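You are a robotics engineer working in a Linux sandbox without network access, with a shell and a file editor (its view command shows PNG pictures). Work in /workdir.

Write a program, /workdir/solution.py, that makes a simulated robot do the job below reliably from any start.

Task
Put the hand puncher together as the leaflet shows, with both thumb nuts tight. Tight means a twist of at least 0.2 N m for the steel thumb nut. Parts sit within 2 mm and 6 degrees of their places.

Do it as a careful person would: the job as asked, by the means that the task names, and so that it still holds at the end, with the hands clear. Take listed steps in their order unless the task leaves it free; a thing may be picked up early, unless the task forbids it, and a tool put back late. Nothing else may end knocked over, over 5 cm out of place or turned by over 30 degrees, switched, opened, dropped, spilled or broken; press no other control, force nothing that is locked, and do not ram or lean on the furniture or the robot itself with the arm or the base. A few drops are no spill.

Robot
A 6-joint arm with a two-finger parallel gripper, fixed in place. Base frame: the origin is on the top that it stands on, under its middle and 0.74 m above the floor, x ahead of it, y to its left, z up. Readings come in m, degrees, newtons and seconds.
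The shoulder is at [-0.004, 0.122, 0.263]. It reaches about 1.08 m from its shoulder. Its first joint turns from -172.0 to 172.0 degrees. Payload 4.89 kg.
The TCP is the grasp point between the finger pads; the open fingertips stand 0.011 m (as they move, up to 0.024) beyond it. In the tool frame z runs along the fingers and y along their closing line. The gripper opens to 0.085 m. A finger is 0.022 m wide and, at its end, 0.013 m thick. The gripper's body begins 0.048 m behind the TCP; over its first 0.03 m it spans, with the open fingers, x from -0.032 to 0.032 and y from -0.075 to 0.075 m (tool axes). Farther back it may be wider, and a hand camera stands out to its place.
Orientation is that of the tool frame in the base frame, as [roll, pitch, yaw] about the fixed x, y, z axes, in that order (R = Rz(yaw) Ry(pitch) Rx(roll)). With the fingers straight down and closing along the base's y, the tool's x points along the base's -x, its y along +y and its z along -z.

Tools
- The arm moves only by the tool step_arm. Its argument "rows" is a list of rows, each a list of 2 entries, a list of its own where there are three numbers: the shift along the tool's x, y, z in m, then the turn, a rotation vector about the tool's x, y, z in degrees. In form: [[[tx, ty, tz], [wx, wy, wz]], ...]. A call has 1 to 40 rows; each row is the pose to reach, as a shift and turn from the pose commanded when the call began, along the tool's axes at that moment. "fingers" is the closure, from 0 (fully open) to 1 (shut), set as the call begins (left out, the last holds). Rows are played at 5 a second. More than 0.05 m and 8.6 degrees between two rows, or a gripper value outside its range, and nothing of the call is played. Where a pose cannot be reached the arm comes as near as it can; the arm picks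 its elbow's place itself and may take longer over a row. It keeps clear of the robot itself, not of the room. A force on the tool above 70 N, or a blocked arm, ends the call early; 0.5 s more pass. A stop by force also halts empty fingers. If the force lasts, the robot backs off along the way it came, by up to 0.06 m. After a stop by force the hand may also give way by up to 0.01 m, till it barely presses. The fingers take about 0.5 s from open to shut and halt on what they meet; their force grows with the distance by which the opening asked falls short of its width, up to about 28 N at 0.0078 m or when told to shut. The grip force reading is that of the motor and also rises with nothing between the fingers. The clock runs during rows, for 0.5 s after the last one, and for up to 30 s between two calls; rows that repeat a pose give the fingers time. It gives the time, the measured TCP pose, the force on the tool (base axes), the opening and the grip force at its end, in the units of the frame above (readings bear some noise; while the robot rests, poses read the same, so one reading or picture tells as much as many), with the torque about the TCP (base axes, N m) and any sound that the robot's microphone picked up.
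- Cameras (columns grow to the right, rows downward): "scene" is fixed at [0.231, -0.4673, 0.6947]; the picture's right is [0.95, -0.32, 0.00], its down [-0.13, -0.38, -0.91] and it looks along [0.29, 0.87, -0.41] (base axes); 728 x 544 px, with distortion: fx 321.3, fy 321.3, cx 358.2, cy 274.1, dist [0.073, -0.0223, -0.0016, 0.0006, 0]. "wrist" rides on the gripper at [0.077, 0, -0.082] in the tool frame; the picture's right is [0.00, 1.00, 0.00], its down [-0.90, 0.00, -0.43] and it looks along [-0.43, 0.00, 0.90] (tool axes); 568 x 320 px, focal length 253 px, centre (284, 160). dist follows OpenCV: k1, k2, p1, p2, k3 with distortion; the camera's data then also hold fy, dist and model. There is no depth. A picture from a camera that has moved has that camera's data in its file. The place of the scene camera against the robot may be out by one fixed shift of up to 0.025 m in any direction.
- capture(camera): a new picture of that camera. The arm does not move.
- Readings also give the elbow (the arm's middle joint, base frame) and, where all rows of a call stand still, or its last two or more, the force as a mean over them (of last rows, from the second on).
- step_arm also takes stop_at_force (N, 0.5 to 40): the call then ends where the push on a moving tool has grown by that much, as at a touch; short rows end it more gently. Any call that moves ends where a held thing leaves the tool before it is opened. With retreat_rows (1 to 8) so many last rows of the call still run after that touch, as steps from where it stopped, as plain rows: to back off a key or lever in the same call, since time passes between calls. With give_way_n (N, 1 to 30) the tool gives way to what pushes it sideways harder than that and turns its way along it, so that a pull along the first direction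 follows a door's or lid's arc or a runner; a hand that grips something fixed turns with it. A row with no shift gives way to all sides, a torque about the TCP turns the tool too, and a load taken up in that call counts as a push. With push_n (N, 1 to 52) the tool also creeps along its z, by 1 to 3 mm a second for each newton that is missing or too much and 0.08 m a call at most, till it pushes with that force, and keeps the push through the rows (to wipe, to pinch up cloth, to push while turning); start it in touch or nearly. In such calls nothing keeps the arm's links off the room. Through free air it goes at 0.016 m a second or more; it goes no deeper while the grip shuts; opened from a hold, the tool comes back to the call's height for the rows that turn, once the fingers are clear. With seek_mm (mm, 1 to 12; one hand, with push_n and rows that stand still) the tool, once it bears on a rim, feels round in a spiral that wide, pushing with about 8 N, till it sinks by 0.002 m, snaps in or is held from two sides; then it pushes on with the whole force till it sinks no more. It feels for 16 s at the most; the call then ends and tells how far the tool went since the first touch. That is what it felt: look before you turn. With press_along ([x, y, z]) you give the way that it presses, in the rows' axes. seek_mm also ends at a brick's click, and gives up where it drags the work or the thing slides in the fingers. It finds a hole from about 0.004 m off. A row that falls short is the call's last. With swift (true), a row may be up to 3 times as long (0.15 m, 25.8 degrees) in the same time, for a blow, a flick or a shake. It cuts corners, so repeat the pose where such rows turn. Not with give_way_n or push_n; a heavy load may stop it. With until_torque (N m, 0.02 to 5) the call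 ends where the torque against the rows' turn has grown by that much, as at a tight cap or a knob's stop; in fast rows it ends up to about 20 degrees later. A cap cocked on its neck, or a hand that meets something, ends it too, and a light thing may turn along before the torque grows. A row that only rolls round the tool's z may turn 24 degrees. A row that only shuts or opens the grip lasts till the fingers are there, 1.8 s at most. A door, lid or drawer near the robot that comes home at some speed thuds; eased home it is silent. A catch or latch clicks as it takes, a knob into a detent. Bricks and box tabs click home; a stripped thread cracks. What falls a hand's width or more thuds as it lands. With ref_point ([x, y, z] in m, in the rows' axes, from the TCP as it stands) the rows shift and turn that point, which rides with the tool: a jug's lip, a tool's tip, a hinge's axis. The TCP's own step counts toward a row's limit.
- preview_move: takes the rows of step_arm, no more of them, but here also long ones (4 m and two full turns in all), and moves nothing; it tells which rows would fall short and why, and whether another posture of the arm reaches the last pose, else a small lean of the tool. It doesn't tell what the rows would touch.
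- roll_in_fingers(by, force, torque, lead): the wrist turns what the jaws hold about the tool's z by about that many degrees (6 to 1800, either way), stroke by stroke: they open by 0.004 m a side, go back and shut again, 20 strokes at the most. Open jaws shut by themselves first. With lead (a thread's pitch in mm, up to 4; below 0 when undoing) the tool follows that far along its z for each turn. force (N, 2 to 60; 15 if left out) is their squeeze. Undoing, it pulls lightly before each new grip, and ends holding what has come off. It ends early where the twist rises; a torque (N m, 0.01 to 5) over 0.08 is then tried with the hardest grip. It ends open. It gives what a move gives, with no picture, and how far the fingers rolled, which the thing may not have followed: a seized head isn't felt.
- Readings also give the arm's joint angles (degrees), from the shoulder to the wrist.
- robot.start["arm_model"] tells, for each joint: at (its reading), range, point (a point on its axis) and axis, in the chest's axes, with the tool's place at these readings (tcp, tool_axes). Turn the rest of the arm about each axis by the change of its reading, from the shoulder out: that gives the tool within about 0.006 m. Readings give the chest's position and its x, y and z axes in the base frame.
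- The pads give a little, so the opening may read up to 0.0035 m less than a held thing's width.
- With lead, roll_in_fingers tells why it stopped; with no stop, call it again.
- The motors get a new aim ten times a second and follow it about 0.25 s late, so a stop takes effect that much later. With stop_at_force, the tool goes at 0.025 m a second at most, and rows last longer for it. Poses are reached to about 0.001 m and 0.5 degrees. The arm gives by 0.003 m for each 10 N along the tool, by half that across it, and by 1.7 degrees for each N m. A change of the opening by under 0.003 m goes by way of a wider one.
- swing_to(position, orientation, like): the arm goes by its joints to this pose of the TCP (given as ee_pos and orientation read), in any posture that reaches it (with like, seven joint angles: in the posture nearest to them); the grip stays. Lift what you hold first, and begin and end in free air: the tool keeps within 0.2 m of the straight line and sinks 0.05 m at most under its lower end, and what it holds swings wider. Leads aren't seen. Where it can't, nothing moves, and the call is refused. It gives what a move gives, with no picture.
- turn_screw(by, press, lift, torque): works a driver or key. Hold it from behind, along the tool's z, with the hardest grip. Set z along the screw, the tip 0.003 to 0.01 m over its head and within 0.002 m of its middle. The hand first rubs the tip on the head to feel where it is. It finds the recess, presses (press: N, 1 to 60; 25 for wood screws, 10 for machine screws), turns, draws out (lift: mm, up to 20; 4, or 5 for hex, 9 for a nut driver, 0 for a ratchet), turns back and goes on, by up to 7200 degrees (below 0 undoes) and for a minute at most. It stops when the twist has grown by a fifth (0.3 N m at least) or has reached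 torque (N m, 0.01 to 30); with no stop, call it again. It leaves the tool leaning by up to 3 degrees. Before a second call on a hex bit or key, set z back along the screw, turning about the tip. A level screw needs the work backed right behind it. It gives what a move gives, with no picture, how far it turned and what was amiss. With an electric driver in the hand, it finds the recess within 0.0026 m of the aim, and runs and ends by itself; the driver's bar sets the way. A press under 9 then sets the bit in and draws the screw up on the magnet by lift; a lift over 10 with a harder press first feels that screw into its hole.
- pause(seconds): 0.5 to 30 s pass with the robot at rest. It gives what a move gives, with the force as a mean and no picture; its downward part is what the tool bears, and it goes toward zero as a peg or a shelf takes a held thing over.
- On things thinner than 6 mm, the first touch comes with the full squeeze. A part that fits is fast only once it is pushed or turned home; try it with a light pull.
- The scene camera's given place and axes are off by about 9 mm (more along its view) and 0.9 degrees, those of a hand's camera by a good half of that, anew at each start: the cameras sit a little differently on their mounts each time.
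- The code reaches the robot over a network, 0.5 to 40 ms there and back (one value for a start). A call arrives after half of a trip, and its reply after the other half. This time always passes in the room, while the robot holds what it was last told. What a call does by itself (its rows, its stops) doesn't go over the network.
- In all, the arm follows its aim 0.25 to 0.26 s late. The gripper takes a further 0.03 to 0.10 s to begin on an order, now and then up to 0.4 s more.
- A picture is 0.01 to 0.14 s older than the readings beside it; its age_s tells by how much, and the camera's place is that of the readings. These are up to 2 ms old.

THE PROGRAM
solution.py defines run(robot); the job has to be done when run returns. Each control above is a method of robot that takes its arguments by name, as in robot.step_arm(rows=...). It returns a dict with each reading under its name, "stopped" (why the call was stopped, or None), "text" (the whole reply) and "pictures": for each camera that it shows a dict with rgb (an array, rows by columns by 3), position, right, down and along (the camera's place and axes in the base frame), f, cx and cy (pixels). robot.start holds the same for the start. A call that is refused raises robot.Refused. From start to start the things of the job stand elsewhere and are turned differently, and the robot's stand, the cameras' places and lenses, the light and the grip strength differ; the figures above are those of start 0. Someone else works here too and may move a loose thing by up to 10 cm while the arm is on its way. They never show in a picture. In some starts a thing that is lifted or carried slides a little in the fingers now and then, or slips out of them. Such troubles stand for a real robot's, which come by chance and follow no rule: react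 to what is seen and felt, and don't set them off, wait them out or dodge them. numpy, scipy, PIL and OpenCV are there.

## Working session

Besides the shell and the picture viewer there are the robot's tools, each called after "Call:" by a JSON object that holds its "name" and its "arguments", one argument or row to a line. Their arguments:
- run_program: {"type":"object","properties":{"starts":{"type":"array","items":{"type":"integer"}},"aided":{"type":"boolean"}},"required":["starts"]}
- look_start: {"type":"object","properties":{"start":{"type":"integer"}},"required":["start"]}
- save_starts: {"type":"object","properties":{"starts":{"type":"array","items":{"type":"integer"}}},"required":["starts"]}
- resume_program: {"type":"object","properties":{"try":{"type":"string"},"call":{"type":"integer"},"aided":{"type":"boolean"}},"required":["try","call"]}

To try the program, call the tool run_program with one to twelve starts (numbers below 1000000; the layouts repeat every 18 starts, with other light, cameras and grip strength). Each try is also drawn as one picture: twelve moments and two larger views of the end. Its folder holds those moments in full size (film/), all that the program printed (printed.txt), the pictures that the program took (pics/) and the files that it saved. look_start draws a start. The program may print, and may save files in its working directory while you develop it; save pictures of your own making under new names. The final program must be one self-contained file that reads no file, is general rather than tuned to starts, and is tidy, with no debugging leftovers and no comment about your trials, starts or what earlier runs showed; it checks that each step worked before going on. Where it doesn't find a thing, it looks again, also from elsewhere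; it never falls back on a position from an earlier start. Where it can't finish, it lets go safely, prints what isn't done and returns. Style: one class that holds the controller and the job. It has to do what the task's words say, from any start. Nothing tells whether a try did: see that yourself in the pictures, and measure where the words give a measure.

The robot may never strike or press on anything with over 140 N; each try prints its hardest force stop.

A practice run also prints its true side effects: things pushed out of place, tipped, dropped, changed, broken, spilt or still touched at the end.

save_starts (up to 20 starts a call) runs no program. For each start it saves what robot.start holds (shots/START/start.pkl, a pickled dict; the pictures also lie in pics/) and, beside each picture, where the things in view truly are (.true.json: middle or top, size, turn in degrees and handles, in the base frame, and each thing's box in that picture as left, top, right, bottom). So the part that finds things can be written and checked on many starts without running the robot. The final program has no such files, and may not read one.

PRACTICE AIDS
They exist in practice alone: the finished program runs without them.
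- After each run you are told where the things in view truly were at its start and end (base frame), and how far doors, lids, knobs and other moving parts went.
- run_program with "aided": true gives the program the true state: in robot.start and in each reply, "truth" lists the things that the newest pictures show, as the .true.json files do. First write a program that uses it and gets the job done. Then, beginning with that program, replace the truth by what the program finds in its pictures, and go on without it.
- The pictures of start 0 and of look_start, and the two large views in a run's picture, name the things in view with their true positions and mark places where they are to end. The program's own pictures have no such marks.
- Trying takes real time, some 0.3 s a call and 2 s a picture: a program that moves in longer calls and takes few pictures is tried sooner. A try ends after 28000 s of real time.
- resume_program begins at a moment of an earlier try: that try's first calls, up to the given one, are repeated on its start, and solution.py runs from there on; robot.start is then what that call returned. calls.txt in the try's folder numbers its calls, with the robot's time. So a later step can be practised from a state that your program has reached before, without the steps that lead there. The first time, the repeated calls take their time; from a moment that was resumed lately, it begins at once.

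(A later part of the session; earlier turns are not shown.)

```bash
cd /workdir; cat src/10_geometry.py src/20_arm.py
```

```text
"""Assembles the hand puncher: dies, stop strip, guide bar, thumb nuts, springs, pins.

Everything is found with the wrist camera, by colour first and then by fitting edge models
of the parts to its pictures. Grasps and paths are checked against those models.
Lengths are in metres and angles in degrees, unless a name or comment says otherwise.
"""
from collections import Counter
from functools import lru_cache
from itertools import product
from types import SimpleNamespace as Record

import cv2
import numpy as np
from scipy import ndimage
from scipy.linalg import block_diag
from scipy.spatial import ConvexHull, KDTree
from scipy.spatial.transform import Rotation

MM = 0.001
UP = np.array([0.0, 0.0, 1.0])
FLAT = np.array([1.0, 1.0, 0.0])


# ---------------------------------------------------------------- geometry

def norm(v):
    return np.sqrt(np.square(v).sum(-1))


def unit(v):
    v = np.asarray(v, float)
    return v / np.maximum(norm(v), 1e-12)[..., None]


def turn(axis, degrees):
    return Rotation.from_rotvec(unit(axis) * degrees, degrees=True).as_matrix()


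def turn_vector(R):
    return Rotation.from_matrix(R).as_rotvec(degrees=True)


def angle(a, b):
    return np.degrees(np.arccos(np.clip(unit(a) @ unit(b), -1, 1)))


def heading(v):
    return np.degrees(np.arctan2(v[1], v[0]))


def wrap(degrees):
    return (degrees + 180) % 360 - 180


def along(degrees):
    return np.array([np.cos(np.radians(degrees)), np.sin(np.radians(degrees)), 0.0])


def tip_over(a, b):
    """The shortest rotation that takes direction a to direction b."""
    axis = np.cross(a, b)
    return turn(axis if norm(axis) > 1e-9 else np.cross(a, [0.6, 0.8, 0.1]), angle(a, b))


def grid(*axes):
    return np.stack(np.meshgrid(*axes, indexing="ij"), -1).reshape(-1, len(axes))


def spread(low, high, step):
    return np.linspace(low, high, int(np.ceil((high - low) / step - 1e-9)) + 1)


def circle(x, y, z, radius, count):
    t = (np.arange(count) + 0.5) * 2 * np.pi / count
    out = np.column_stack([np.cos(t), np.sin(t), 0 * t])
    return np.array([x, y, z]) + radius * out, np.cross(UP, out)


def segment(a, b, step):
    a, b = np.array(a, float), np.array(b, float)
    count = max(2, int(round(norm(b - a) / step)))
    t = (np.arange(count)[:, None] + 0.5) / count
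    return a + (b - a) * t, np.tile(unit(b - a), (count, 1))


def rectangle(x0, x1, y0, y1):
    return [(x0, y0), (x1, y0), (x1, y1), (x0, y1)]


def raised(corners, z):
    return [(x, y, z) for x, y in corners]


def box_corners(box):
    return grid(box[0:2], box[2:4], box[4:6])


def box_skin(box, step):
    points = grid(*(spread(box[k], box[k + 1], step) for k in (0, 2, 4)))
    return points[(np.isclose(points, box[0::2]) | np.isclose(points, box[1::2])).any(1)]


def drum_rims(drum):
    x, y, radius, *ends = drum
    return np.vstack([circle(x, y, z, radius, 16)[0] for z in ends])


# ---------------------------------------------------------------- models of the things

def shape(colour, boxes=(), drums=(), wedges=(), outlines=(), holes=(), step=8):
    """A model from sizes in mm; its origin is the middle of its underside.

    boxes: (x0, x1, y0, y1, z0, z1); drums: (x, y, radius, z0, z1); holes: (x, y, z, radius);
    wedges and outlines are lists of corners.
    """
    edges = [segment(a, b, step) for corners in outlines for a, b in zip(corners, corners[1:] + corners[:1])]
    edges += [circle(x, y, z, r, 12 if r < 6 else 20) for x, y, z, r in holes]
    edges += [circle(x, y, z, r, 8 if r < 5 else 24) for x, y, r, z0, z1 in drums if z1 - z0 > 8 for z in (z0, z1)]
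    boxes, drums = np.reshape(boxes, (-1, 6)) * MM, np.reshape(drums, (-1, 5)) * MM
    solids = [box_corners(box) for box in boxes] + [np.array(wedge) * MM for wedge in wedges]
    rims = [drum_rims(drum) for drum in drums]
    skin = np.vstack(solids + rims + [box_skin(box, step * MM) for box in boxes])
    return Record(colour=colour, drums=drums, skin=skin, round=not solids,
                  hulls=[np.linspace(solid[:, None], solid, 9).reshape(-1, 3) for solid in solids] + rims,
                  faces=[np.unique(ConvexHull(solid).equations.round(7), axis=0) for solid in solids],
                  points=np.vstack([e[0] for e in edges]) * MM, tangents=np.vstack([e[1] for e in edges]),
                  middle=(skin.min(0) + skin.max(0)) / 2, size=np.ptp(skin, axis=0))


STRIP_OUTLINE = [(-95, 20.6), (-95, -20.6), (-73, -20.6), (-73, -1.5), (73, -1.5), (73, -20.6), (95, -20.6), (95, 20.6)]
LEAFLET_FACE = [(-210, -96, 1), (210, -96, 1), (210, 57, 265), (-210, 57, 265)]
SHAPES = {
    "base": shape("blue", boxes=[(-100, 100, -50, 50, 0, 17.8)], drums=[(x, 22, 3.8, 17.8, 53.8) for x in (-78, 78)],
                  outlines=[raised(rectangle(-99.9, 99.9, -49.9, 49.9), 17.6)],
                  holes=[(x, -15, 17.6, 11.4) for x in (-34, 34)]),
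    "strip": shape("white", boxes=[(-95, 95, -1.5, 20.6, 0, 13), (-95, -73, -20.6, 20.6, 0, 13), (73, 95, -20.6, 20.6, 0, 13)],
                   outlines=[raised(STRIP_OUTLINE, z) for z in (0, 13)],
                   holes=[(x, 9.5, 13, 4.2) for x in (-78, 78)], step=6),
    "bar": shape("steel", boxes=[(-95, 95, -29.1, 29.1, 0, 14)],
                 outlines=[raised(rectangle(-95, 95, -29.1, 29.1), z) for z in (0, 14)],
                 holes=[(x, 18.4, 14, 4.2) for x in (-78, 78)] + [(x, -18.6, 14, 9.9) for x in (-34, 34)], step=7),
    "die": shape("brass", drums=[(0, 0, 10.85, 0.8, 16.2)], holes=[(0, 0, z, 3.9) for z in (0, 17)]),
    "nut": shape("steel", drums=[(0, 0, 13.05, 0.3, 14.7)], holes=[(0, 0, z, 4.4) for z in (0, 15)]),
    "spring": shape("red", drums=[(0, 0, 9.25, 0.6, 19.4)], holes=[(0, 0, z, 3.6) for z in (0, 20)]),
    "pin": shape("black", drums=[(0, 0, 13.6, 31.5, 44), (0, 0, 8.8, 44, 48.6), (0, 0, 2.85, 0, 31.5)],
                 holes=[(0, 0, 48.6, 8.8)]),
    "board": shape("wood", boxes=[(-150, 150, -105, 105, 0, 9), (93, 137, -15, 95, 9, 41)],
                   outlines=[raised(rectangle(-150, 150, -105, 105), 8.8), raised(rectangle(93, 137, -15, 95), 41)],
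                   holes=[(115, y, 41, 3.7) for y in (10, 70)], step=10),
    "leaflet": shape("white", wedges=[LEAFLET_FACE + [(-210, 97, 0), (210, 97, 0)]], outlines=[LEAFLET_FACE], step=20),
    "clutter": shape(None, boxes=[(190, 420, 50, 350, 0, 245)], outlines=[raised(rectangle(190, 420, 50, 350), 0)], step=80),
}


def body(kind, R, p):
    return Record(kind=kind, shape=SHAPES[kind], R=np.array(R, float), p=np.array(p, float))


def centred(kind, R, centre):
    return body(kind, R, centre - R @ SHAPES[kind].middle)


def carried(thing, p, R):
    """A thing given in a frame, as it stands when that frame is at p with the axes R."""
    return body(thing.kind, R @ thing.R, p + R @ thing.p)


def relative(thing, p, R):
    return body(thing.kind, R.T @ thing.R, (thing.p - p) @ R)


def members(thing, riders):
    """A thing together with the parts that ride on it, which are given in its frame."""
    return [thing] + [carried(rider, thing.p, thing.R) for rider in riders]


def without(things, *left_out):
    return [thing for thing in things if not any(thing is other for other in left_out)]


def centre(thing):
    return thing.p + thing.R @ thing.shape.middle


def skin(thing):
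    return thing.shape.skin @ thing.R.T + thing.p


def tilt(thing):
    return angle(thing.R[:, 2], UP)


def distance(points, thing):
    """How far the points lie outside a thing; never more than in truth."""
    local = (points - thing.p) @ thing.R
    gaps = [(local @ faces[:, :3].T + faces[:, 3]).max(-1) for faces in thing.shape.faces]
    for x, y, radius, z0, z1 in thing.shape.drums:
        height = local[..., 2]
        gaps.append(np.maximum(norm(local[..., :2] - [x, y]) - radius, np.maximum(z0 - height, height - z1)))
    return np.min(gaps, axis=0)


def ground(point, things):
    """The height of the highest surface over a point of the table."""
    column = point * FLAT + np.arange(0, 80, 0.5)[:, None] * MM * UP
    return max([0.0] + [column[distance(column, thing) < 0.2 * MM, 2].max(initial=0) for thing in things])


def edges(thing, eye):
    """Points and tangents of the edges of a thing, with its round sides as seen from the eye."""
    points, tangents = [thing.shape.points], [thing.shape.tangents]
    local = (eye - thing.p) @ thing.R
    for x, y, radius, z0, z1 in thing.shape.drums:
        to_eye = (local - [x, y, 0]) * FLAT
        if norm(to_eye) > 1.5 * radius and z1 - z0 > 8 * MM:
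            ahead, out = radius / norm(to_eye), unit(to_eye)
            for side in (-1, 1):
                foot = [x, y, 0] + radius * (ahead * out + side * np.sqrt(1 - ahead ** 2) * np.array([-out[1], out[0], 0]))
                line = segment(foot + z0 * UP, foot + z1 * UP, 3 * MM)
                points.append(line[0])
                tangents.append(line[1])
    return np.vstack(points) @ thing.R.T + thing.p, np.vstack(tangents) @ thing.R.T


def hidden(points, eye, things, shrink=0.25 * MM):
    """Which points have one of the things between them and the eye."""
    out = np.zeros(len(points), bool)
    sight = unit(points - eye)
    for thing in things:
        offset = centre(thing) - eye
        if not (offset @ offset - (sight @ offset) ** 2 < thing.shape.size @ thing.shape.size / 4).any():
            continue
        start = (points - thing.p) @ thing.R
        ray = (eye - thing.p) @ thing.R - start + 1e-12
        for faces in thing.shape.faces:
            rate = ray @ faces[:, :3].T
            t = -(start @ faces[:, :3].T + faces[:, 3] + shrink) / rate
            out |= np.where(rate < 0, t, 0).max(1) < np.where(rate > 0, t, 1).min(1)
        for x, y, radius, z0, z1 in thing.shape.drums:
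            offset = start[:, :2] - [x, y]
            t0, t1 = (z0 + shrink - start[:, 2]) / ray[:, 2], (z1 - shrink - start[:, 2]) / ray[:, 2]
            low, high = np.maximum(np.minimum(t0, t1), 0), np.minimum(np.maximum(t0, t1), 1)
            nearest = np.clip(-(offset * ray[:, :2]).sum(1) / (ray[:, :2] ** 2).sum(1), low, high)
            out |= (low < high) & (norm(offset + nearest[:, None] * ray[:, :2]) < radius - shrink)
    return out


# ---------------------------------------------------------------- arm and hand

SHOULDER = np.array([0.06, 0.0, 0.263])
UPPER_ARM, FOREARM, SIDE_STEP, WRIST_STEP, HAND_LENGTH = 0.425, 0.392, 0.134, 0.1, 0.242
SHORTEST_SPAN, LONGEST_SPAN = 0.13, 0.813
ROLL_LIMIT = 171
FULL_OPENING = 0.0855
TALLEST_PART = 0.05
PAD_HALF_WIDTH = 0.011
CAMERA_PLACE = np.array([0.077, 0.0, -0.082])
HAND_BOXES = np.array([(-38, 38, -42, 42, -150, -60), (64, 98, -17, 17, -110, -78), (-58, -30, -20, 20, -122, -78)]) * MM


def tool_axes(facing, lean=0.0):
    """Fingers down, the camera looking toward `facing`; a positive lean swings the fingers that way."""
    return turn(UP, facing) @ turn([0, 1, 0], 180 - lean)


def wrist_frame(p, z):
    wrist = p - HAND_LENGTH * z
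    reach = (wrist - SHOULDER) * FLAT
    left = along(90 + heading(reach) - np.degrees(np.arcsin(min(SIDE_STEP / norm(reach), 1))))
    return wrist, left, unit(np.cross(z, left))


def posture(p, R):
    """Where the arm's joints lie for a tool pose, the angle of the last one, and whether the arm can do it."""
    wrist, left, link = wrist_frame(p, R[:, 2])
    knuckle = wrist - WRIST_STEP * link - SIDE_STEP * left
    span = norm(knuckle - SHOULDER)
    way = (knuckle - SHOULDER) / span
    part = min((UPPER_ARM ** 2 - FOREARM ** 2 + span ** 2) / (2 * span), UPPER_ARM)
    elbow = SHOULDER + part * way + np.sqrt(UPPER_ARM ** 2 - part ** 2) * np.cross(way, left)
    roll = np.degrees(np.arctan2(link @ R[:, 1], -link @ R[:, 0]))
    return Record(joints=[wrist, wrist - WRIST_STEP * link, knuckle, elbow], roll=roll, span=span,
                  possible=SHORTEST_SPAN < span < LONGEST_SPAN and abs(roll) < ROLL_LIMIT)


def comfortable(pose):
    """Whether a pose leaves the arm room for small corrections and a lift."""
    arm = posture(*pose)
    return SHORTEST_SPAN + 0.02 < arm.span < LONGEST_SPAN - 0.005 and abs(arm.roll) < ROLL_LIMIT - 5


def rolled(p, z, roll):
    """The tool's axes at p, given its z and the angle of the last joint."""
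    x = turn(z, roll) @ -wrist_frame(p, z)[2]
    return np.column_stack([x, np.cross(z, x), z])


def between(start, end, step=0.04):
    """Poses along a straight line, eased at both ends; the last joint never passes its stop."""
    (p0, R0), (p1, R1) = start, end
    roll0, roll1 = posture(*start).roll, posture(*end).roll
    count = int(np.ceil(max(norm(p1 - p0) / step, norm(turn_vector(R0.T @ R1)) / 7, abs(roll1 - roll0) / 9, 1)))
    while True:
        shares = np.cumsum([1, 2] + [3] * (count - 1) + [2, 1]) / (3 * count + 3)
        poses = [start]
        for t in shares:
            p = p0 + t * (p1 - p0)
            poses.append((p, rolled(p, unit(R0[:, 2] + t * (R1 - R0)[:, 2]), roll0 + t * (roll1 - roll0))))
        if all(norm(turn_vector(a[1].T @ b[1])) < 7.8 for a, b in zip(poses, poses[1:])):
            return poses[1:]
        count += 1 + count // 8


def finger_depth(opening):
    """How far the fingertips stand beyond the TCP."""
    return 0.0243 - 0.055 * (1 - np.sqrt(1 - ((opening / 2 - 0.005) / 0.05715) ** 2))


def finger_boxes(opening):
    """The pads, the links and the knuckles of both fingers as boxes in the tool frame."""
    y, z = opening / 2, finger_depth(opening)
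    one = np.array([(-0.011, 0.011, y, y + 0.013, z - 0.040, z),
                    (-0.014, 0.014, y + 0.005, y + 0.031, z - 0.062, z - 0.036),
                    (-0.020, 0.020, y + 0.001, y + 0.020, z - 0.062, z - 0.040),
                    (-0.020, 0.020, 0.0, max(y + 0.033, 0.066), -0.105, z - 0.060)])
    return np.stack([one, one[:, [0, 1, 3, 2, 4, 5]] * [1, 1, -1, -1, 1, 1]], 1).reshape(-1, 6)


@lru_cache(maxsize=None)
def hand_points(opening_mm):
    """Points all over the hand in the tool frame, and the room that each of them needs."""
    boxes = finger_boxes(opening_mm * MM)
    groups = [(boxes[:2], 5, 0), (boxes[2:6], 11, 2), (boxes[6:], 16, 4), (HAND_BOXES, 18, 5)]
    skins = [(box_skin(box, step * MM), room * MM) for group, step, room in groups for box in group]
    return np.vstack([s for s, _ in skins]), np.concatenate([np.full(len(s), room) for s, room in skins])


def clearance(pose, opening, things, held=None, floor=0.0):
    """The least gap from hand, arm and held part to the floor and the things; -1 if out of reach."""
    p, R = pose
    arm = posture(p, R)
    if not arm.possible:
        return -1.0
    points, room = hand_points(round(opening / MM))
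    if held:
        points, room = np.vstack([points, skin(held)]), np.r_[room, np.zeros(len(held.shape.skin))]
    flange = np.linspace(p - 0.15 * R[:, 2], arm.joints[0], 3)
    wrist = np.vstack([np.linspace(a, b, 5) for a, b in zip(arm.joints[:2], arm.joints[1:])])
    forearm = np.linspace(*arm.joints[2:], 12)
    points = np.vstack([points @ R.T + p, flange, wrist, forearm])
    room = np.r_[room, np.repeat([0.05, 0.068, 0.055], [len(flange), len(wrist), len(forearm)])]
    least = (points[:, 2] - room).min() - floor
    for thing in things:
        near = norm(points - centre(thing)) - room < norm(thing.shape.size) / 2 + least
        if near.any():
            least = min(least, (distance(points[near], thing) - room[near]).min())
    return least


def shifted(pose, shift):
    return pose[0] + shift, pose[1]


def lifted(pose, height):
    """The pose raised to a height, and drawn in as far as the arm's length demands."""
    p, R = shifted(pose, max(height - pose[0][2], 0) * UP)
    while p[2] > pose[0][2] and posture(p, R).span > LONGEST_SPAN - 0.002 and norm(p * FLAT) > 0.5:
        p = p - 0.003 * unit(p * FLAT)
    return p, R


def route(start, end, opening, things, held):
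    """The lowest clear way up, across and down, as a list of legs; None if there is none."""
    for height in (0, 0.08, 0.095, 0.11, 0.125, 0.14, 0.16, 0.19, 0.23, 0.28, 0.34, 0.42):
        a, b = lifted(start, height), lifted(end, height)
        if any(clearance(pose, opening, things, held, TALLEST_PART) < (0.018 if held else 0.012) for pose in between(a, b, 0.015)[::-1]):
            continue
        ends = [pose for low, high in ((start, a), (end, b)) for pose in between(low, high, 0.01)[2:]]
        if all(clearance(pose, opening, things) > 0 for pose in ends):
            return [(a, 0.02), (b, 0.03 if held else 0.04), (end, 0.02)]
    return None
```

```bash
cd /workdir; cat src/30_vision.py
```

```text
# ---------------------------------------------------------------- pictures

def edge_tensor(image):
    gx, gy = (np.atleast_3d(cv2.Scharr(image, cv2.CV_32F, *order, scale=1 / 32)) for order in ((1, 0), (0, 1)))
    return np.dstack([(gx * gx).sum(2), (gx * gy).sum(2), (gy * gy).sum(2)])


def prepare(shot, opening, tool_p, tool_R):
    """A wrist picture with its edges, the camera's data and the state of the hand."""
    logs = np.log(cv2.GaussianBlur(shot["rgb"].astype(np.float32), (0, 0), 0.6) + 20)
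    axes = Rotation.from_matrix(np.column_stack([shot["right"], shot["down"], shot["along"]])).as_matrix()
    return Record(rgb=shot["rgb"], tensor=edge_tensor(logs), given_p=np.array(shot["position"], float), given_R=axes,
                  f=shot["f"], middle=np.array([shot["cx"], shot["cy"]]) - 0.5, opening=opening, tool_p=tool_p, tool_R=tool_R)


def mount(view, error, margin=4):
    """Corrects the camera's place by its mounting error (shift, turn) and masks the fingers."""
    view.p = view.given_p + view.given_R @ error[:3]
    view.R = view.given_R @ Rotation.from_rotvec(error[3:]).as_matrix()
    if margin:
        taken = np.zeros(view.rgb.shape[:2], np.uint8)
        for box in finger_boxes(view.opening):
            box[4] = max(box[4], -0.072)
            corners = project(view, box_corners(box) @ view.tool_R.T + view.tool_p)
            cv2.fillConvexPoly(taken, cv2.convexHull(np.int32(np.round(corners))), 1)
        view.free = 1 - cv2.dilate(taken, np.ones((2 * margin + 1,) * 2, np.uint8))
        view.free[:2] = view.free[-2:] = view.free[:, :2] = view.free[:, -2:] = 0


def project(view, points):
    local = (points - view.p) @ view.R
    return local[..., :2] / np.maximum(local[..., 2:], 1e-3) * view.f + view.middle


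def sample(image, pixels, how=cv2.INTER_LINEAR):
    pixels = np.asarray(pixels, np.float32)
    count = pixels.size // 2
    rows = np.zeros((count // 256 + 1, 256, 2), np.float32)
    rows.reshape(-1, 2)[:count] = pixels.reshape(-1, 2).clip(-1e4, 1e4)
    values = cv2.remap(image, rows, None, how).reshape(-1, *image.shape[2:])
    return values[:count].reshape(pixels.shape[:-1] + image.shape[2:])


def in_sight(view, points, things=()):
    free = sample(view.free, project(view, points), cv2.INTER_NEAREST) > 0
    return free & ~hidden(points, view.p, things)


def seen_edges(view, thing, others):
    """The visible edge points of a thing with their pixels and the edges' normals in the picture."""
    points, tangents = edges(thing, view.p)
    keep = in_sight(view, points, [thing]) & ~hidden(points, view.p, others, -0.5 * MM)
    points, tangents = points[keep], tangents[keep]
    pixels = project(view, points)
    way = unit(project(view, points + 1e-4 * tangents) - pixels)
    return points, pixels, np.column_stack([-way[:, 1], way[:, 0]])


def contrast(view, pixels, normals, how=cv2.INTER_LINEAR):
    """The colour gradient along the normals, less the one across them."""
    J = sample(view.tensor, pixels, how)
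    nx, ny = normals[..., 0], normals[..., 1]
    through = J[..., 0] * nx * nx + 2 * J[..., 1] * nx * ny + J[..., 2] * ny * ny
    return np.sqrt(np.maximum(3 * through - 2 * (J[..., 0] + J[..., 2]), 0))


def strength(contrasts):
    return contrasts ** 2 / (contrasts ** 2 + 0.04 ** 2)


def match_edges(view, thing, others, reach):
    """For each visible edge point: the picture's edge nearby, as an offset in pixels with a weight,
    and the pixels by which the point moves across the edge for each metre in space."""
    points, pixels, normals = seen_edges(view, thing, others)
    steps = spread(-2 * reach - 1, 2 * reach + 1, 0.5)
    profile = contrast(view, pixels[:, None] + normals[:, None] * steps[:, None], normals[:, None], cv2.INTER_CUBIC)
    before, here, after = profile[:, :-2], profile[:, 1:-1], profile[:, 2:]
    worth = (here > before) * (here >= after) * np.sqrt(here) * strength(here) * np.exp(-0.5 * (steps[1:-1] / reach) ** 2)
    best = np.arange(len(points)), worth.argmax(1)
    before, here, after = before[best], here[best], after[best]
    shift = np.clip(0.5 * (after - before) / np.maximum(2 * here - before - after, 1e-9), -0.5, 0.5)
    offsets = steps[1:-1][best[1]] + shift * (steps[1] - steps[0])
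    local = (points - view.p) @ view.R
    rates = np.column_stack([normals, -(normals * local[:, :2]).sum(1) / local[:, 2]]) * view.f / local[:, 2:]
    weights = (worth[best] > 0) * strength(here) / (1 + (2 * offsets / reach) ** 2)
    return points, offsets, weights, rates @ view.R.T


def moved(thing, shift, spin):
    return centred(thing.kind, Rotation.from_rotvec(spin).as_matrix() @ thing.R, centre(thing) + shift)


def stiffness(shift, spin, axes=np.eye(3)):
    """Weights that tie a fit to its first guess, from the doubts (mm, degrees) along the given axes."""
    out = np.zeros((6, 6))
    out[:3, :3] = axes @ np.diag((np.ones(3) * shift * MM) ** -2.0) @ axes.T
    out[3:, 3:] = axes @ np.diag(np.radians(np.ones(3) * spin) ** -2.0) @ axes.T
    return out


RESTING = stiffness([20, 20, 0.03], [0.03, 0.03, 20])
LOOSE = stiffness(6, 10)


def departure(thing, guess):
    return np.r_[centre(thing) - centre(guess), np.radians(turn_vector(thing.R @ guess.R.T))]


def fit(thing, views, others, ties, reaches=(4, 3, 2, 1.5, 1.2, 1, 1), riders=()):
    """Moves a model, and any that ride on it, until their edges lie on those in the pictures."""
    guess = thing
    for reach in reaches:
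        normal, pull = ties.copy(), -ties @ departure(thing, guess)
        group = members(thing, riders)
        for view, member in product(views, group):
            points, offsets, weights, rates = match_edges(view, member, others + without(group, member), reach)
            jacobian = np.hstack([rates, np.cross(points - centre(thing), rates)])
            normal += jacobian.T * weights @ jacobian
            pull += jacobian.T * weights @ offsets
        step = np.linalg.solve(normal, pull)
        thing = moved(thing, step[:3], step[3:])
    return thing


def support(group, views, others):
    """From 0 to 1: the share of the things' visible edges that the pictures show."""
    shown, count = 0, 10
    for view, member in product(views, group):
        _, pixels, normals = seen_edges(view, member, others + without(group, member))
        near = pixels[:, None] + normals[:, None] * np.array([[-0.5], [0], [0.5]])
        shown += strength(contrast(view, near, normals[:, None]).max(1)).sum()
        count += len(pixels)
    return shown / count


def calibrate(base, views, error, reaches):
    """Fits the base and the camera's mounting error together, to views from all round."""
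    guess, ties = base, block_diag(RESTING, stiffness([4, 4, 10], 1))
    for reach in reaches:
        normal, pull = ties.copy(), -ties @ np.r_[departure(base, guess), error]
        for view in views:
            mount(view, error, margin=0)
            points, offsets, weights, rates = match_edges(view, base, [], reach)
            jacobian = np.hstack([rates, np.cross(points - centre(base), rates),
                                  -rates @ view.R, -np.cross(points - view.p, rates) @ view.R])
            normal += jacobian.T * weights @ jacobian
            pull += jacobian.T * weights @ offsets
        step = np.linalg.solve(normal, pull)
        base, error = moved(base, step[:3], step[3:6]), error + step[6:]
    return base, error
```

```bash
cd /workdir; cat src/35_finding.py src/40_planning.py
```

```text
# ---------------------------------------------------------------- finding things by colour

CONVINCING, CERTAIN = 0.4, 0.52


def ramp(x, zero, one):
    return np.clip((x - zero) / (one - zero), 0, 1)


def tones(view):
    """Warmth, magenta and lightness of each pixel, in hundredths of a natural logarithm."""
    red, green, blue = np.moveaxis(100 * np.log(cv2.GaussianBlur(view.rgb.astype(np.float32), (0, 0), 1.0) + 8), 2, 0)
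    return np.dstack([red - blue, (red + blue) / 2 - green, green])


def cloth_tone(views):
    """The tones of the table cloth: the largest dark surface in views from high up."""
    pixels = np.vstack([tones(view)[view.free > 0][::7] for view in views])
    rough = np.median(pixels[pixels[:, 2] < np.percentile(pixels[:, 2], 35)], 0)
    return np.median(pixels[(abs(pixels - rough) < [6, 4, 40]).all(1)], 0)


def classify(view, cloth):
    """Notes how well each pixel agrees with each material."""
    warm, magenta, light = np.moveaxis(tones(view) - np.float32(cloth), 2, 0)
    overexposed = ramp(cv2.blur(view.rgb, (3, 3)).min(2).astype(np.float32), 205, 228)
    warm *= 1 - overexposed
    bare = ramp(abs(warm), 14, 8) * ramp(magenta, -5, -2.5) * ramp(light, 55, 35) * ramp(light, -70, -50)
    plain = ramp(warm, -16, -8) * ramp(warm, 28, 18) * (1 - bare)
    brass = np.maximum(ramp(magenta, -19, -26) * ramp(warm, 25, 45), ramp(warm, 80, 100) * ramp(magenta, 0, -10))
    view.colour = {"cloth": bare,
                   "red": ramp(magenta, 8, 18) * ramp(warm, 30, 60),
                   "wood": ramp(warm, 18, 28) * ramp(magenta, 0, -5) * (1 - brass),
                   "brass": np.maximum(brass, 0.6 * ramp(light, 110, 135) * ramp(warm, 45, 30)),
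                   "blue": ramp(warm, -4, -14) * ramp(warm, -75, -60) * ramp(magenta, -2, -5) * ramp(light, 95, 75),
                   "white": plain * ramp(light, 60, 85),
                   "steel": plain * (0.4 + 0.6 * ramp(light, -35, -5)),
                   "black": plain * (0.4 + 0.6 * ramp(light, 25, -5))}


def outline(view, points):
    """The pixels inside the convex outline of some points."""
    mask = np.zeros(view.free.shape, np.uint8)
    ahead = points[(points - view.p) @ view.R[:, 2] > 0.015]
    if len(ahead) > 2:
        cv2.fillConvexPoly(mask, cv2.convexHull(np.int32(np.round(8 * project(view, ahead)))), 1, shift=3)
    return mask


def silhouette(view, thing, first=0):
    return np.max([outline(view, hull @ thing.R.T + thing.p) for hull in thing.shape.hulls[first:]], axis=0)


def grown(mask, pixels):
    return cv2.dilate(mask, cv2.getStructuringElement(cv2.MORPH_ELLIPSE, (2 * int(round(pixels)) + 1,) * 2))


def bridged(mask, pixels):
    return 1 - grown(1 - grown(mask, pixels), pixels)


def map_table(views, parts=()):
    """The cells of the table top that are bare cloth once the parts are gone, their rim and their convex hull."""
    xs, ys = np.arange(-0.1, 1.4, 0.005), np.arange(-1.2, 1.0, 0.005)
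    cells = grid(xs, ys, [0.0]).reshape(len(xs), len(ys), 3)
    seen = [sample(cv2.blur(view.colour["cloth"], (3, 3)) * view.free, project(view, cells)) > 0.8 for view in views]
    patches = ndimage.label(ndimage.binary_opening(np.any(seen, axis=0), iterations=2))[0]
    bare = patches == 1 + np.bincount(patches.ravel())[1:].argmax()
    hull = ConvexHull(cells[bare][:, :2]).equations
    for part in parts:
        bare |= (distance(cells + centre(part)[2] * UP, part) < 0.02) & within(hull, cells)
    rim = bare & ~ndimage.binary_erosion(bare)
    return Record(cells=cells[bare], rim=cells[rim], to_rim=KDTree(cells[rim]).query, hull=hull)


def within(hull, points):
    return np.all([points[..., :2] @ side[:2] + side[2] < 0 for side in hull], axis=0)


def marks(view, flats):
    """Three masks: the faces of some flat things, their own edges, and patches where other edges betray something."""
    faces = np.max([silhouette(view, flat) for flat in flats], axis=0)
    own, scale = np.zeros_like(faces), view.f / min(norm(centre(flat) - view.p) for flat in flats)
    for flat in flats:
        for pixel in np.int32(np.round(seen_edges(view, flat, without(flats, flat))[1])):
            cv2.circle(own, pixel.tolist(), int(0.004 * scale + 1), 1, -1)
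    own = bridged(own, 0.007 * scale)
    strange = faces * (1 - own) * (view.tensor[..., 0] + view.tensor[..., 2] > 0.075 ** 2)
    faces = grown(faces, 2)
    return faces, own * faces, bridged(strange, 0.007 * scale)


def clues(kind, views, table, known):
    """For each view: how well its pixels suit the kind, and which of them may show it at all.

    Known things of a like colour are left out; but on the strip and the bar, a nut or pin shows by its edges.
    """
    colour, plain = SHAPES[kind].colour, {"white", "steel", "black"}
    flats = [thing for thing in known if thing.kind in ("strip", "bar") and kind in ("nut", "pin")]
    out = []
    for view in views:
        usable, suits = view.free * (outline(view, table.rim) if table else 1), view.colour[colour]
        for thing in without(known, *flats):
            alike = thing.shape.colour == colour or {thing.shape.colour, colour} <= plain
            if thing.kind == "leaflet" or alike:
                usable = usable * (1 - grown(silhouette(view, thing), 5 if thing.kind == "leaflet" else 2))
            elif thing.kind == "base" and colour in plain:
                usable = usable * (1 - grown(silhouette(view, thing, first=1), 2))
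        if flats:
            faces, own, patches = marks(view, flats)
            usable, suits = usable * (1 - own), np.where(faces, patches * ramp(suits, 0.4, 0.8), suits)
        out.append(Record(view=view, usable=np.float32(usable), suits=np.float32(suits * usable)))
    return out


def colour_shares(thing, clue_list):
    """The share of a thing's colour within its outline, and in a ring round it."""
    totals = np.zeros((2, 2))
    for clue in clue_list:
        view = clue.view
        inner = silhouette(view, thing)
        ring = grown(inner, max(2, 0.003 * view.f / norm(view.p - centre(thing)))) - inner
        for row, mask in enumerate((inner, ring)):
            totals[row] += clue.suits[mask > 0].sum(), clue.usable[mask > 0].sum()
    return totals[:, 0] / (totals[:, 1] + [40, 20])


def agreement(thing, clue_list, others):
    """From 0 to 1: how well the colours and edges in the pictures bear out a thing's pose."""
    inner, ring = colour_shares(thing, clue_list)
    return 0.5 * (inner - ring) + 0.5 * support([thing], [clue.view for clue in clue_list], others)


@lru_cache(maxsize=None)
def stencil(kind):
    """Points in and round the broad face of a large thing, weighted +1 inside and against that outside."""
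    model = body(kind, np.eye(3), np.zeros(3))
    count = np.arange(233)
    shares = np.column_stack([(count + 0.5) / 233, (count * 144 + 0.5) % 233 / 233])
    if kind == "leaflet":
        corner, end, _, top = np.array(LEAFLET_FACE) * MM
        points = corner + (shares * 1.2 - 0.1) @ [end - corner, top - corner]
    else:
        span = model.shape.size[:2] + 2 * min(0.3 * model.shape.size[1], 0.03)
        points = np.column_stack([(shares - 0.5) * span, np.full(233, 0.007)])
    inside = distance(points, model) < 0.5 * MM
    return points, np.where(inside, 1 / inside.sum(), -0.7 / (~inside).sum())


def search_large(kind, clue_list, places, tilting, fronting):
    """The pose that best covers the kind's colour, by a random search that narrows round the best tries."""
    points, weights = stencil(kind)
    maps = [cv2.blur(clue.suits - 0.4 * clue.usable, (3, 3)) for clue in clue_list]

    def votes(spots):
        return sum(sample(image, project(clue.view, spots)) for clue, image in zip(clue_list, maps))

    def axes(poses):
        return Rotation.from_euler("xyz", poses[:, 3:], degrees=True).as_matrix()

    random, to_places = np.random.default_rng(0), KDTree(places).query
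    likely = places[votes(places + points[weights > 0].mean(0) * UP + 0.005 * UP * tilting) > 0]
    if not len(likely):
        return None
    poses = np.zeros((4000, 6))
    poses[:, :3] = likely[random.integers(len(likely), size=len(poses))] + 0.007 * UP * tilting
    poses[:, 5] = random.uniform(0, 360, len(poses))
    length = SHAPES[kind].size[0]
    doubt = np.array([0.08 * length, 0.08 * length, 0.006 * tilting, 5 * tilting, 3 * tilting, 8])
    for scale, keep in ((1, 60), (0.7, 20), (0.5, 10), (0.35, 6), (0.25, 4), (0.15, 1)):
        worth = votes(points @ axes(poses).transpose(0, 2, 1) + poses[:, None, :3]) @ weights
        worth -= 10 * (to_places(poses[:, :3])[0] > 0.025)
        if fronting:
            worth -= 10 * ((unit(poses[:, :3] - fronting.p) * axes(poses)[:, :, 1]).sum(1) < 0.7)
        best = poses[np.argsort(-worth)[:keep]]
        poses = np.vstack([best, np.repeat(best, 900 // keep, 0) + scale * doubt * random.normal(size=(900 // keep * keep, 6))])
    return body(kind, axes(best)[0], best[0, :3])


def best_of(things, count):
    return sorted(things, key=lambda thing: -thing.score)[:count]


def find_large(kind, views, table, known, places, fronting=None):
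    """The base, board, leaflet, strip or bar, with its `score`; None if its colour is nowhere.

    It is sought at the given places, and with its front toward the thing `fronting` if there is one.
    """
    clue_list = clues(kind, views, table, known)
    tilting = kind in ("strip", "bar")
    rough = search_large(kind, clue_list, places, tilting, fronting)
    if not rough:
        return None

    def tried(guess, ties, price):
        thing = fit(guess, views, known, ties, (12, 9, 6, 4, 3, 2, 1.5, 1, 1)[2 * tilting:])
        thing.score, thing.terms = agreement(thing, clue_list, known) - price, (ties, price)
        return thing

    found = []
    for yaw in (0,) if fronting else (0, 180):
        guess = centred(kind, rough.R @ turn(UP, yaw), centre(rough))
        level = turn(UP, heading(guess.R[:, 0]))
        floors = {ground(point, known) for point in np.linspace(guess.p - 0.01 * guess.R[:, 1], guess.p + 0.01 * guess.R[:, 1], 3)}
        found += [tried(body(kind, level, guess.p * FLAT + floor * UP), RESTING, 0) for floor in (floors if tilting else [0])]
        if tilting:
            found.append(tried(guess, stiffness(6, [3, 8, 8], guess.R), 0.02))
    for thing in best_of(found, 2) if tilting and best_of(found, 1)[0].score < 0.75 else []:
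        found += [tried(moved(thing, 0.008 * thing.R @ along(way), np.zeros(3)), *thing.terms) for way in range(0, 360, 90)]
    return best_of(found, 1)[0]


def bulk(kind):
    """The middle and the radius of a round part's thickest drum."""
    _, _, radius, z0, z1 = SHAPES[kind].drums[0]
    return (z0 + z1) / 2 * UP, radius


def thickest(part):
    return part.p + part.R @ bulk(part.kind)[0]


def blob_votes(kind, clue_list, spots):
    """How much the pictures look like a lone patch of the part's colour and size at each spot."""
    total, weight = 0, 0.6
    for clue in clue_list:
        view = clue.view
        radius = bulk(kind)[1] * view.f / norm(view.p - spots.mean(0)).clip(0.08, max(view.p[2] * 1.15, 0.1))
        both = np.dstack([clue.suits, clue.usable])
        inner, outer = (cv2.GaussianBlur(both, (0, 0), k * radius) for k in (0.55, 1.5))
        patch = inner[..., 0] / (inner[..., 1] + 0.05) - outer[..., 0] / (outer[..., 1] + 0.05)
        votes = sample(np.dstack([patch * inner[..., 1], inner[..., 1]]), project(view, spots))
        total, weight = total + votes[:, 0], weight + votes[:, 1]
    return total / weight


def stances(kind, floors, uneven, height):
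    """The ways in which a round part may stand or lie, as (axes, height of its bulk, ties, price)."""
    middle, radius = bulk(kind)
    around = range(0, 360 if kind == "pin" else 180, 30)
    for floor in floors:
        yield np.eye(3), floor + middle[2], RESTING, 0
        if kind == "pin":
            yield turn([1, 0, 0], 180), floor + SHAPES[kind].size[2] - middle[2], RESTING, 0.01
    for floor in floors:
        for way in around:
            yield turn(along(way), 90), floor + radius, stiffness([20, 20, 0.5], [3, 3, 20]), 0.02
    if uneven:
        for slant, way in [(0, 0)] + [(slant, way) for slant in (25, 50, 70) for way in range(0, 360, 30)]:
            yield turn(along(way), slant), height, LOOSE, 0.03


def at_rest(part, things):
    """Whether a round part neither floats nor is sunk in something."""
    points = skin(part)
    gap = min([points[:, 2].min()] + [distance(points, thing).min() for thing in things])
    return gap < 0.005 and all(distance(thickest(part), thing) > 0.003 for thing in things)


def find_round(kind, clue_list, known, near, reach, enough=1.0):
    """The best-fitting pose of a round part within reach of a point, with its `score`."""
    middle, radius = bulk(kind)
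    spots = near * FLAT + grid(spread(-reach, reach, MM), spread(-reach, reach, MM), np.arange(6, 70, 2) * MM)
    votes = blob_votes(kind, clue_list, spots)
    peak = spots[votes.argmax()]
    floors = sorted({ground(peak + offset, known) for offset in [np.zeros(3), *circle(0, 0, 0, radius * 0.4, 4)[0]]})
    uneven = len({ground(peak + offset, known) for offset in [np.zeros(3), *circle(0, 0, 0, radius + 0.004, 12)[0]]}) > 1
    views = [clue.view for clue in clue_list]

    def tried(R, spot, ties, price):
        thing = fit(body(kind, R, spot - R @ middle), views, known, ties, (3, 2, 1.5, 1, 1))
        thing.score = agreement(thing, clue_list, known) - price - 0.2 * (not at_rest(thing, known))
        thing.terms, thing.views = (ties, price), views
        return thing

    found = []
    for R, height, ties, price in stances(kind, floors, uneven, peak[2]):
        spot = spots[np.argmax(votes - 1e3 * abs(spots[:, 2] - height))] * FLAT + height * UP
        found.append(tried(R, spot, ties, price))
        if found[-1].score > enough:
            return found[-1]
    for count in (4, 2, 1, 1):
        for thing, way in product(best_of(found, count), range(20 * count, 20 * count + 360, 60)):
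            found.append(tried(thing.R, thickest(thing) + 0.003 * along(way), *thing.terms))
            if thing.terms[0] is LOOSE:
                found.append(tried(turn(thing.R @ along(way), 14) @ thing.R, thickest(thing), *thing.terms))
    return best_of(found, 1)[0]


def find_small(wanted, views, table, known):
    """The loose round parts in the views, at most as many of each kind as wanted."""
    low, high = table.rim.min(0), table.rim.max(0)
    spots = grid(np.arange(low[0], high[0], 0.005), np.arange(low[1], high[1], 0.005), [0.0])
    spots = spots[within(table.hull, spots) & (norm(spots) > 0.25)]
    spots = (spots + np.arange(8, 70, 7)[:, None, None] * MM * UP).reshape(-1, 3)
    candidates = []
    for kind, count in wanted.items():
        clue_list = clues(kind, views, table, known)
        votes = blob_votes(kind, clue_list, spots)
        for _ in range(count + 7):
            peak = spots[votes.argmax()]
            if votes.max() < 0.12:
                break
            votes[norm((spots - peak) * FLAT) < 0.02] = 0
            seeing = sorted((clue for clue in clue_list if sample(clue.usable, project(clue.view, peak[None]))[0] > 0.5),
                            key=lambda clue: norm(clue.view.p - peak))
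            if seeing:
                candidates.append(find_round(kind, seeing[:4], known, peak, 0.008, enough=0.7))
    found = []
    for thing in best_of(candidates, len(candidates)):
        if thing.score > CONVINCING and sum(other.kind == thing.kind for other in found) < wanted[thing.kind]:
            unexplained = colour_shares(thing, clues(thing.kind, thing.views, table, known + found))[0]
            if unexplained > 0.3:
                found.append(thing)
    return found


# ---------------------------------------------------------------- grasps and viewpoints

def empty_slots():
    """The parts' places in the base's frame in the leaflet's order, with how far each part travels down into its place."""
    slots = []
    for kind, xs, y, z, depth in (("die", (-34, 34), -15, 11.4, 6.5), ("strip", (0,), 12.5, 18, 36), ("bar", (0,), 3.6, 31, 23),
                                  ("nut", (-78, 78), 22, 45, 9), ("spring", (-34, 34), -15, 42, 3),
                                  ("pin", (-34, 34), -15, 31.8, 30.2)):
        for x in xs:
            slot = body(kind, np.eye(3), np.array([x, y, z]) * MM)
            slot.depth, slot.filled, slot.tight = depth * MM, False, False
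            slots.append(slot)
    return slots


def covers(upper, lower):
    return ((lower.kind, upper.kind) in (("die", "bar"), ("strip", "bar"), ("bar", "nut"), ("spring", "pin"))
            and (lower.kind != "spring" or upper.p[0] == lower.p[0]))


def grip(width, y, z0, z1, lowest, steepest, offsets=(0,)):
    """Where the pads take a part (mm): on a line from z0 to z1, shifted along x by one of the offsets.

    To fit the part, their tips stay above `lowest` and the tool within `steepest` degrees of its axis.
    """
    line = np.linspace([0, y, z0], [0, y, z1], 12)
    return Record(width=width * MM, line=line * MM, lowest=lowest * MM, steepest=steepest, offsets=np.array(offsets) * MM)


GRIPS = {"die": grip(22, 0, 1, 16, 8, 16), "spring": grip(19, 0, 1, 19, 6, 16), "nut": grip(26.8, 0, 1, 14, 2.5, 1),
         "pin": grip(27.5, 0, 32, 44, 28, 56), "bar": grip(58.2, 0, 1, 13, 2.5, 16, (0, -8, 8, -25, 25)),
         "strip": grip(22, 9.55, 1, 12, 2.5, 16, (0, -12, 12, -30, 30, -50, 50))}
APPROACH = 0.045
RELEASE_GAP = 0.008
UPRIGHT, EITHER_END, LYING = (0,), (0, 180), (90, -90)
STANCES = {"die": (EITHER_END, LYING), "nut": (EITHER_END, LYING), "spring": (EITHER_END, LYING),
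           "pin": (LYING, UPRIGHT), "strip": (EITHER_END,), "bar": (UPRIGHT,)}


def flipped(part):
    return centred(part.kind, part.R @ turn([0, 1, 0], 180), centre(part))


def width_askew(kind, skew):
    """The gap between the pads when they hold a long part that many degrees askew."""
    return GRIPS[kind].width / np.cos(np.radians(skew)) + 2 * PAD_HALF_WIDTH * np.tan(np.radians(skew))


def closings(part, freely):
    """The lines along which the fingers may close on a part, as (direction, width, price).

    Freely, a round part may also be taken by its ends, and a long one askew.
    """
    width, axis = GRIPS[part.kind].width, part.R[:, 2]
    if part.shape.round:
        level = unit(np.cross(UP, axis)) if tilt(part) % 179 > 1 else part.R[:, 0]
        lines = [(turn(axis, a) @ level, width, 0) for a in range(0, 180, 15)]
        lines += [(axis, part.shape.size[2], 3)] * freely
    else:
        lines = [(part.R[:, 1], width, 0)]
        for skew in (0, -12, 12, -24, 24) * freely:
            lines.append((turn(UP, skew) @ unit(part.R[:, 1] * FLAT), width_askew(part.kind, abs(skew)), 1 + 0.15 * abs(skew)))
    return [(side * y, width, price) for y, width, price in lines for side in (1, -1) if abs(y[2]) < 0.4]


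def grasp_options(part, steepest):
    """Ways to take a part with the tool at most `steepest` degrees off its axis, each with a cost."""
    spec = GRIPS[part.kind]
    variants = [part, flipped(part)] if part.kind != "pin" and tilt(part) > 70 else [part]
    for variant, (y, width, price) in product(variants, closings(part, steepest > 90)):
        axis = variant.R[:, 2]
        by_its_ends = abs(y @ axis) > 0.7
        toward = UP if by_its_ends else axis
        for z in Rotation.from_rotvec(np.outer(range(0, 360, 3), y), degrees=True).apply(unit(y * (y @ toward) - toward)):
            slant = angle(z, -axis)
            if z[2] > -0.48 or slant > steepest:
                continue
            cost = price + 0.025 * slant + 0.008 * angle(z, -UP) + 3 * abs(y[2])
            line = centre(part) + np.linspace(-6, 6, 12)[:, None] * MM * z if by_its_ends else spec.line @ variant.R.T + variant.p
            for offset in spec.offsets if steepest > 90 else spec.offsets[:3]:
                yield Record(part=variant, R=np.column_stack([np.cross(y, z), y, z]), width=width,
                             line=line + offset * variant.R[:, 0], cost=cost + 30 * abs(offset))


def pad_place(grasp, lowest, floor):
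    """The fingertips' place that covers most of the grip line and stays high enough, and the share covered."""
    part, R = grasp.part, grasp.R
    shifts = grid(np.arange(-8, 9), [0], np.arange(-4, 14, 0.5)) * MM
    tips = grasp.line.mean(0) + shifts @ R.T
    high = (((tips - part.p) @ part.R[:, 2] - PAD_HALF_WIDTH * abs(R[:, 0] @ part.R[:, 2]) >= lowest - 1e-6)
            & (tips[:, 2] - PAD_HALF_WIDTH * abs(R[2, 0]) >= floor))
    local = (grasp.line - tips[:, None]) @ R
    inside = np.minimum(PAD_HALF_WIDTH - 1.5 * MM - abs(local[..., 0]), -local[..., 2])
    cover = high * np.clip(inside / (4 * MM) + 0.5, 0, 1).mean(1)
    best = np.argmax(cover - abs(shifts) @ [12, 0, 3])
    return tips[best], cover[best]


def gripped(part, pose, width):
    """A part in the tool frame, once the pads have centred it and squared it up as far as their gap tells."""
    held, y = relative(part, *pose), np.array([0.0, 1.0, 0.0])
    middle = GRIPS[part.kind].line.mean(0)
    if not part.shape.round:
        side, skews = y * np.sign(held.R[1, 1]), np.arange(5, 40)
        left = np.interp(width, width_askew(part.kind, skews), skews, left=0) / max(angle(held.R[:, 1], side), 5)
        square = tip_over(held.R[:, 1], side + min(left, 1) * (held.R[:, 1] - side))
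    elif abs(held.R[1, 2]) > 0.7:
        square, middle = tip_over(held.R[:, 2], y * np.sign(held.R[1, 2])), part.shape.middle
    else:
        square = tip_over(held.R[:, 2], held.R[:, 2] * (1 - y))
    R = square @ held.R
    held = body(part.kind, R, (held.p + held.R @ middle) * (1 - y) - R @ middle)
    held.width = width
    return held


def holding(held, goal):
    """The tool pose that puts the held part on the goal."""
    R = goal.R @ held.R.T
    return goal.p - R @ held.p, R


def tightness(pose, opening, things):
    """A cost for coming close to things beside the hand."""
    return 200 * max(0, 0.007 - clearance(shifted(pose, 0.006 * UP), opening, things))


def effort(start, end):
    """A cost for rolling the wrist far and for folding the arm up."""
    arm = posture(*end)
    return 0.002 * abs(arm.roll - posture(*start).roll) + 15 * max(0, 0.26 - arm.span)


def cheapest(options, surcharge):
    """The option with the least cost plus surcharge; a surcharge of None rules an option out."""
    best, least = None, np.inf
    for option in sorted(options, key=lambda o: o.cost):
        if option.cost >= least:
            break
        extra = surcharge(option)
        if extra is not None and option.cost + extra < least:
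            best, least = option, option.cost + extra
    if best:
        best.cost = least
    return best


def plan_insertion(held, start, goal, things):
    """The tool's pose with the held part on its goal; round parts may turn on the spot."""
    opening = held.width + RELEASE_GAP
    poses = [holding(held, body(goal.kind, turn(UP, yaw) @ goal.R, goal.p))
             for yaw in (range(0, 360, 20) if held.shape.round else [0])]

    def surcharge(option):
        if min(clearance(shifted(option.pose, rise * UP), opening, things) for rise in (0, 0.05)) > 0.3 * MM:
            return tightness(option.pose, opening, things)
    return cheapest([Record(pose=pose, cost=effort(start, pose)) for pose in poses if comfortable(pose)], surcharge)


def free_spots(table, near, things):
    """Places on bare cloth, the best first: roomy ones, well within reach and close to a point."""
    cells = table.cells[(norm(table.cells) > 0.38) & (norm(table.cells) < 0.9)]
    room = np.min([table.to_rim(cells)[0]] + [distance(cells + 0.012 * UP, thing) for thing in things], axis=0)
    costs = norm(cells - near) + 5 * np.maximum(0.09 - room, 0) + 10 * (room < 0.035)
    spots = []
    while len(spots) < 20 and costs.min() < 10:
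        spots.append(cells[costs.argmin()])
        costs[norm(cells - spots[-1]) < 0.045] = np.inf
    return spots


def plan_set_down(held, start, slopes, spots, table, things):
    """A tool pose that puts the held part on one of the spots, its axis at about one of the slopes,
    where it can be taken up again."""
    pitch = np.degrees(np.arctan2(held.R[0, 2], held.R[2, 2]))
    by_its_ends = abs(held.R[1, 2]) > 0.7
    points, room = hand_points(round((held.width + RELEASE_GAP) / MM))
    options = []
    for slope, slack in product(slopes, (0, -8, 8, -16, 16) if held.shape.round else (0,)):
        lean = slack if by_its_ends else wrap(180 + pitch - slope - slack)
        R = tool_axes(0, lean)
        part = carried(held, np.zeros(3), R)
        foot = centre(part) * FLAT + skin(part)[:, 2].min() * UP
        if abs(lean) < 60 and (points @ R[2] - room).min() > foot[2] + 0.3 * MM and (slopes == LYING or not by_its_ends):
            options += [Record(R=R, foot=foot, way=way, spot=spot, cost=0.06 * rank + 0.04 * abs(slack))
                        for rank, spot in enumerate(spots) for way in range(0, 360, 30)]

    def surcharge(option):
        spin = turn(UP, option.way)
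        option.pose = option.spot - spin @ option.foot, spin @ option.R
        part = carried(held, *option.pose)
        poses = [(shifted(option.pose, 0.015 * UP), held)]
        if slopes == LYING:
            poses.append(((centre(part) + 0.02 * UP, tool_axes(heading(part.R[:, 2]), -50)), None))
        if (all(comfortable(pose) for pose, _ in poses) and table.to_rim(skin(part) * FLAT)[0].min() > 0.01
                and all(clearance(pose, held.width + 0.014, things, load) > 0.008 for pose, load in poses)):
            one_grip_only = not held.shape.round and abs(posture(option.pose[0], tool_axes(option.way)).roll) % 150 < 30
            return 0.4 * sum(effort(start, pose) for pose, _ in poses) + one_grip_only
    return cheapest(options, surcharge)


def plan_grasp(part, start, steepest, lowest, plan_release, things):
    """The best grasp that can be reached, and for which `plan_release` finds a way to let go."""
    floor = skin(part)[:, 2].min() + 1.5 * MM
    upright = body(part.kind, np.eye(3), np.zeros(3))
    best_cover = pad_place(Record(part=upright, R=tool_axes(0), line=GRIPS[part.kind].line), lowest, 1.5 * MM)[1]

    def surcharge(grasp):
        for rise in np.array([0, 2, 5, 9, 14]) * MM:
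            tips, cover = pad_place(grasp, lowest, floor + rise)
            pose = grasp.pose = tips - finger_depth(grasp.width) * grasp.R[:, 2], grasp.R
            steps = [shifted(pose, -back * grasp.R[:, 2]) for back in np.linspace(0, APPROACH, 4)]
            if cover < 0.33 or not comfortable(pose) or posture(*steps[-1]).span < SHORTEST_SPAN + 0.02:
                return None
            for gap, price in ((0.014, 0), (0.008, 0.4)) if clearance(pose, grasp.width, things) > 0.5 * MM else ():
                grasp.opening = min(grasp.width + gap, FULL_OPENING)
                if all(clearance(step, grasp.opening, things + [grasp.part]) > 0.5 * MM for step in steps):
                    release = plan_release(gripped(grasp.part, pose, grasp.width), pose)
                    return release and (price + 3 * max(0, best_cover - cover) + effort(start, pose)
                                        + tightness(pose, grasp.opening, things) + 0.5 * release.cost)
    return cheapest(grasp_options(part, steepest), surcharge)


def plan_view(target, reach, start, things, earlier=(), facing=None):
    """A tool pose from which the camera sees the target, from another side than in the earlier views."""
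    rays = [unit([-0.3, side, 1]) for side in (0, -0.45, 0.45)] + [unit([-0.8, 0, 1])]
    facings = [facing] if facing is not None else heading(-start[1][:, 0] * FLAT) + np.arange(0, 360, 30)
    options = []
    for way, lean, ray, longer in product(facings, (0, -15, 15, -30, 30, -45), rays, (1, 1.25, 1.6)):
        R = tool_axes(way, lean)
        eye = target - R @ ray * reach * longer
        pose = eye - R @ CAMERA_PLACE, R
        alike = sum(max(0, 42 - angle(eye - target, view.p - target)) for view in earlier)
        cost = (0.004 * norm(turn_vector(start[1].T @ R)) + 0.004 * abs(lean) + norm(pose[0] - start[0]) + 0.4 * abs(ray[1])
                + 2 * (longer - 1) + 0.04 * alike + 0.03 * max(0, angle(eye - target, UP) - 30))
        options.append(Record(pose=pose, eye=eye, cost=cost))
    ring = circle(*target, 0.012, 8)[0]
    blockers = [thing for thing in things if distance(target, thing) > 0.004]

    def surcharge(option):
        if comfortable(option.pose) and clearance(option.pose, FULL_OPENING, things, floor=TALLEST_PART) > 0.014:
            return effort(start, option.pose) + 3 * hidden(ring, option.eye, blockers).mean()
    return cheapest(options, surcharge)
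```

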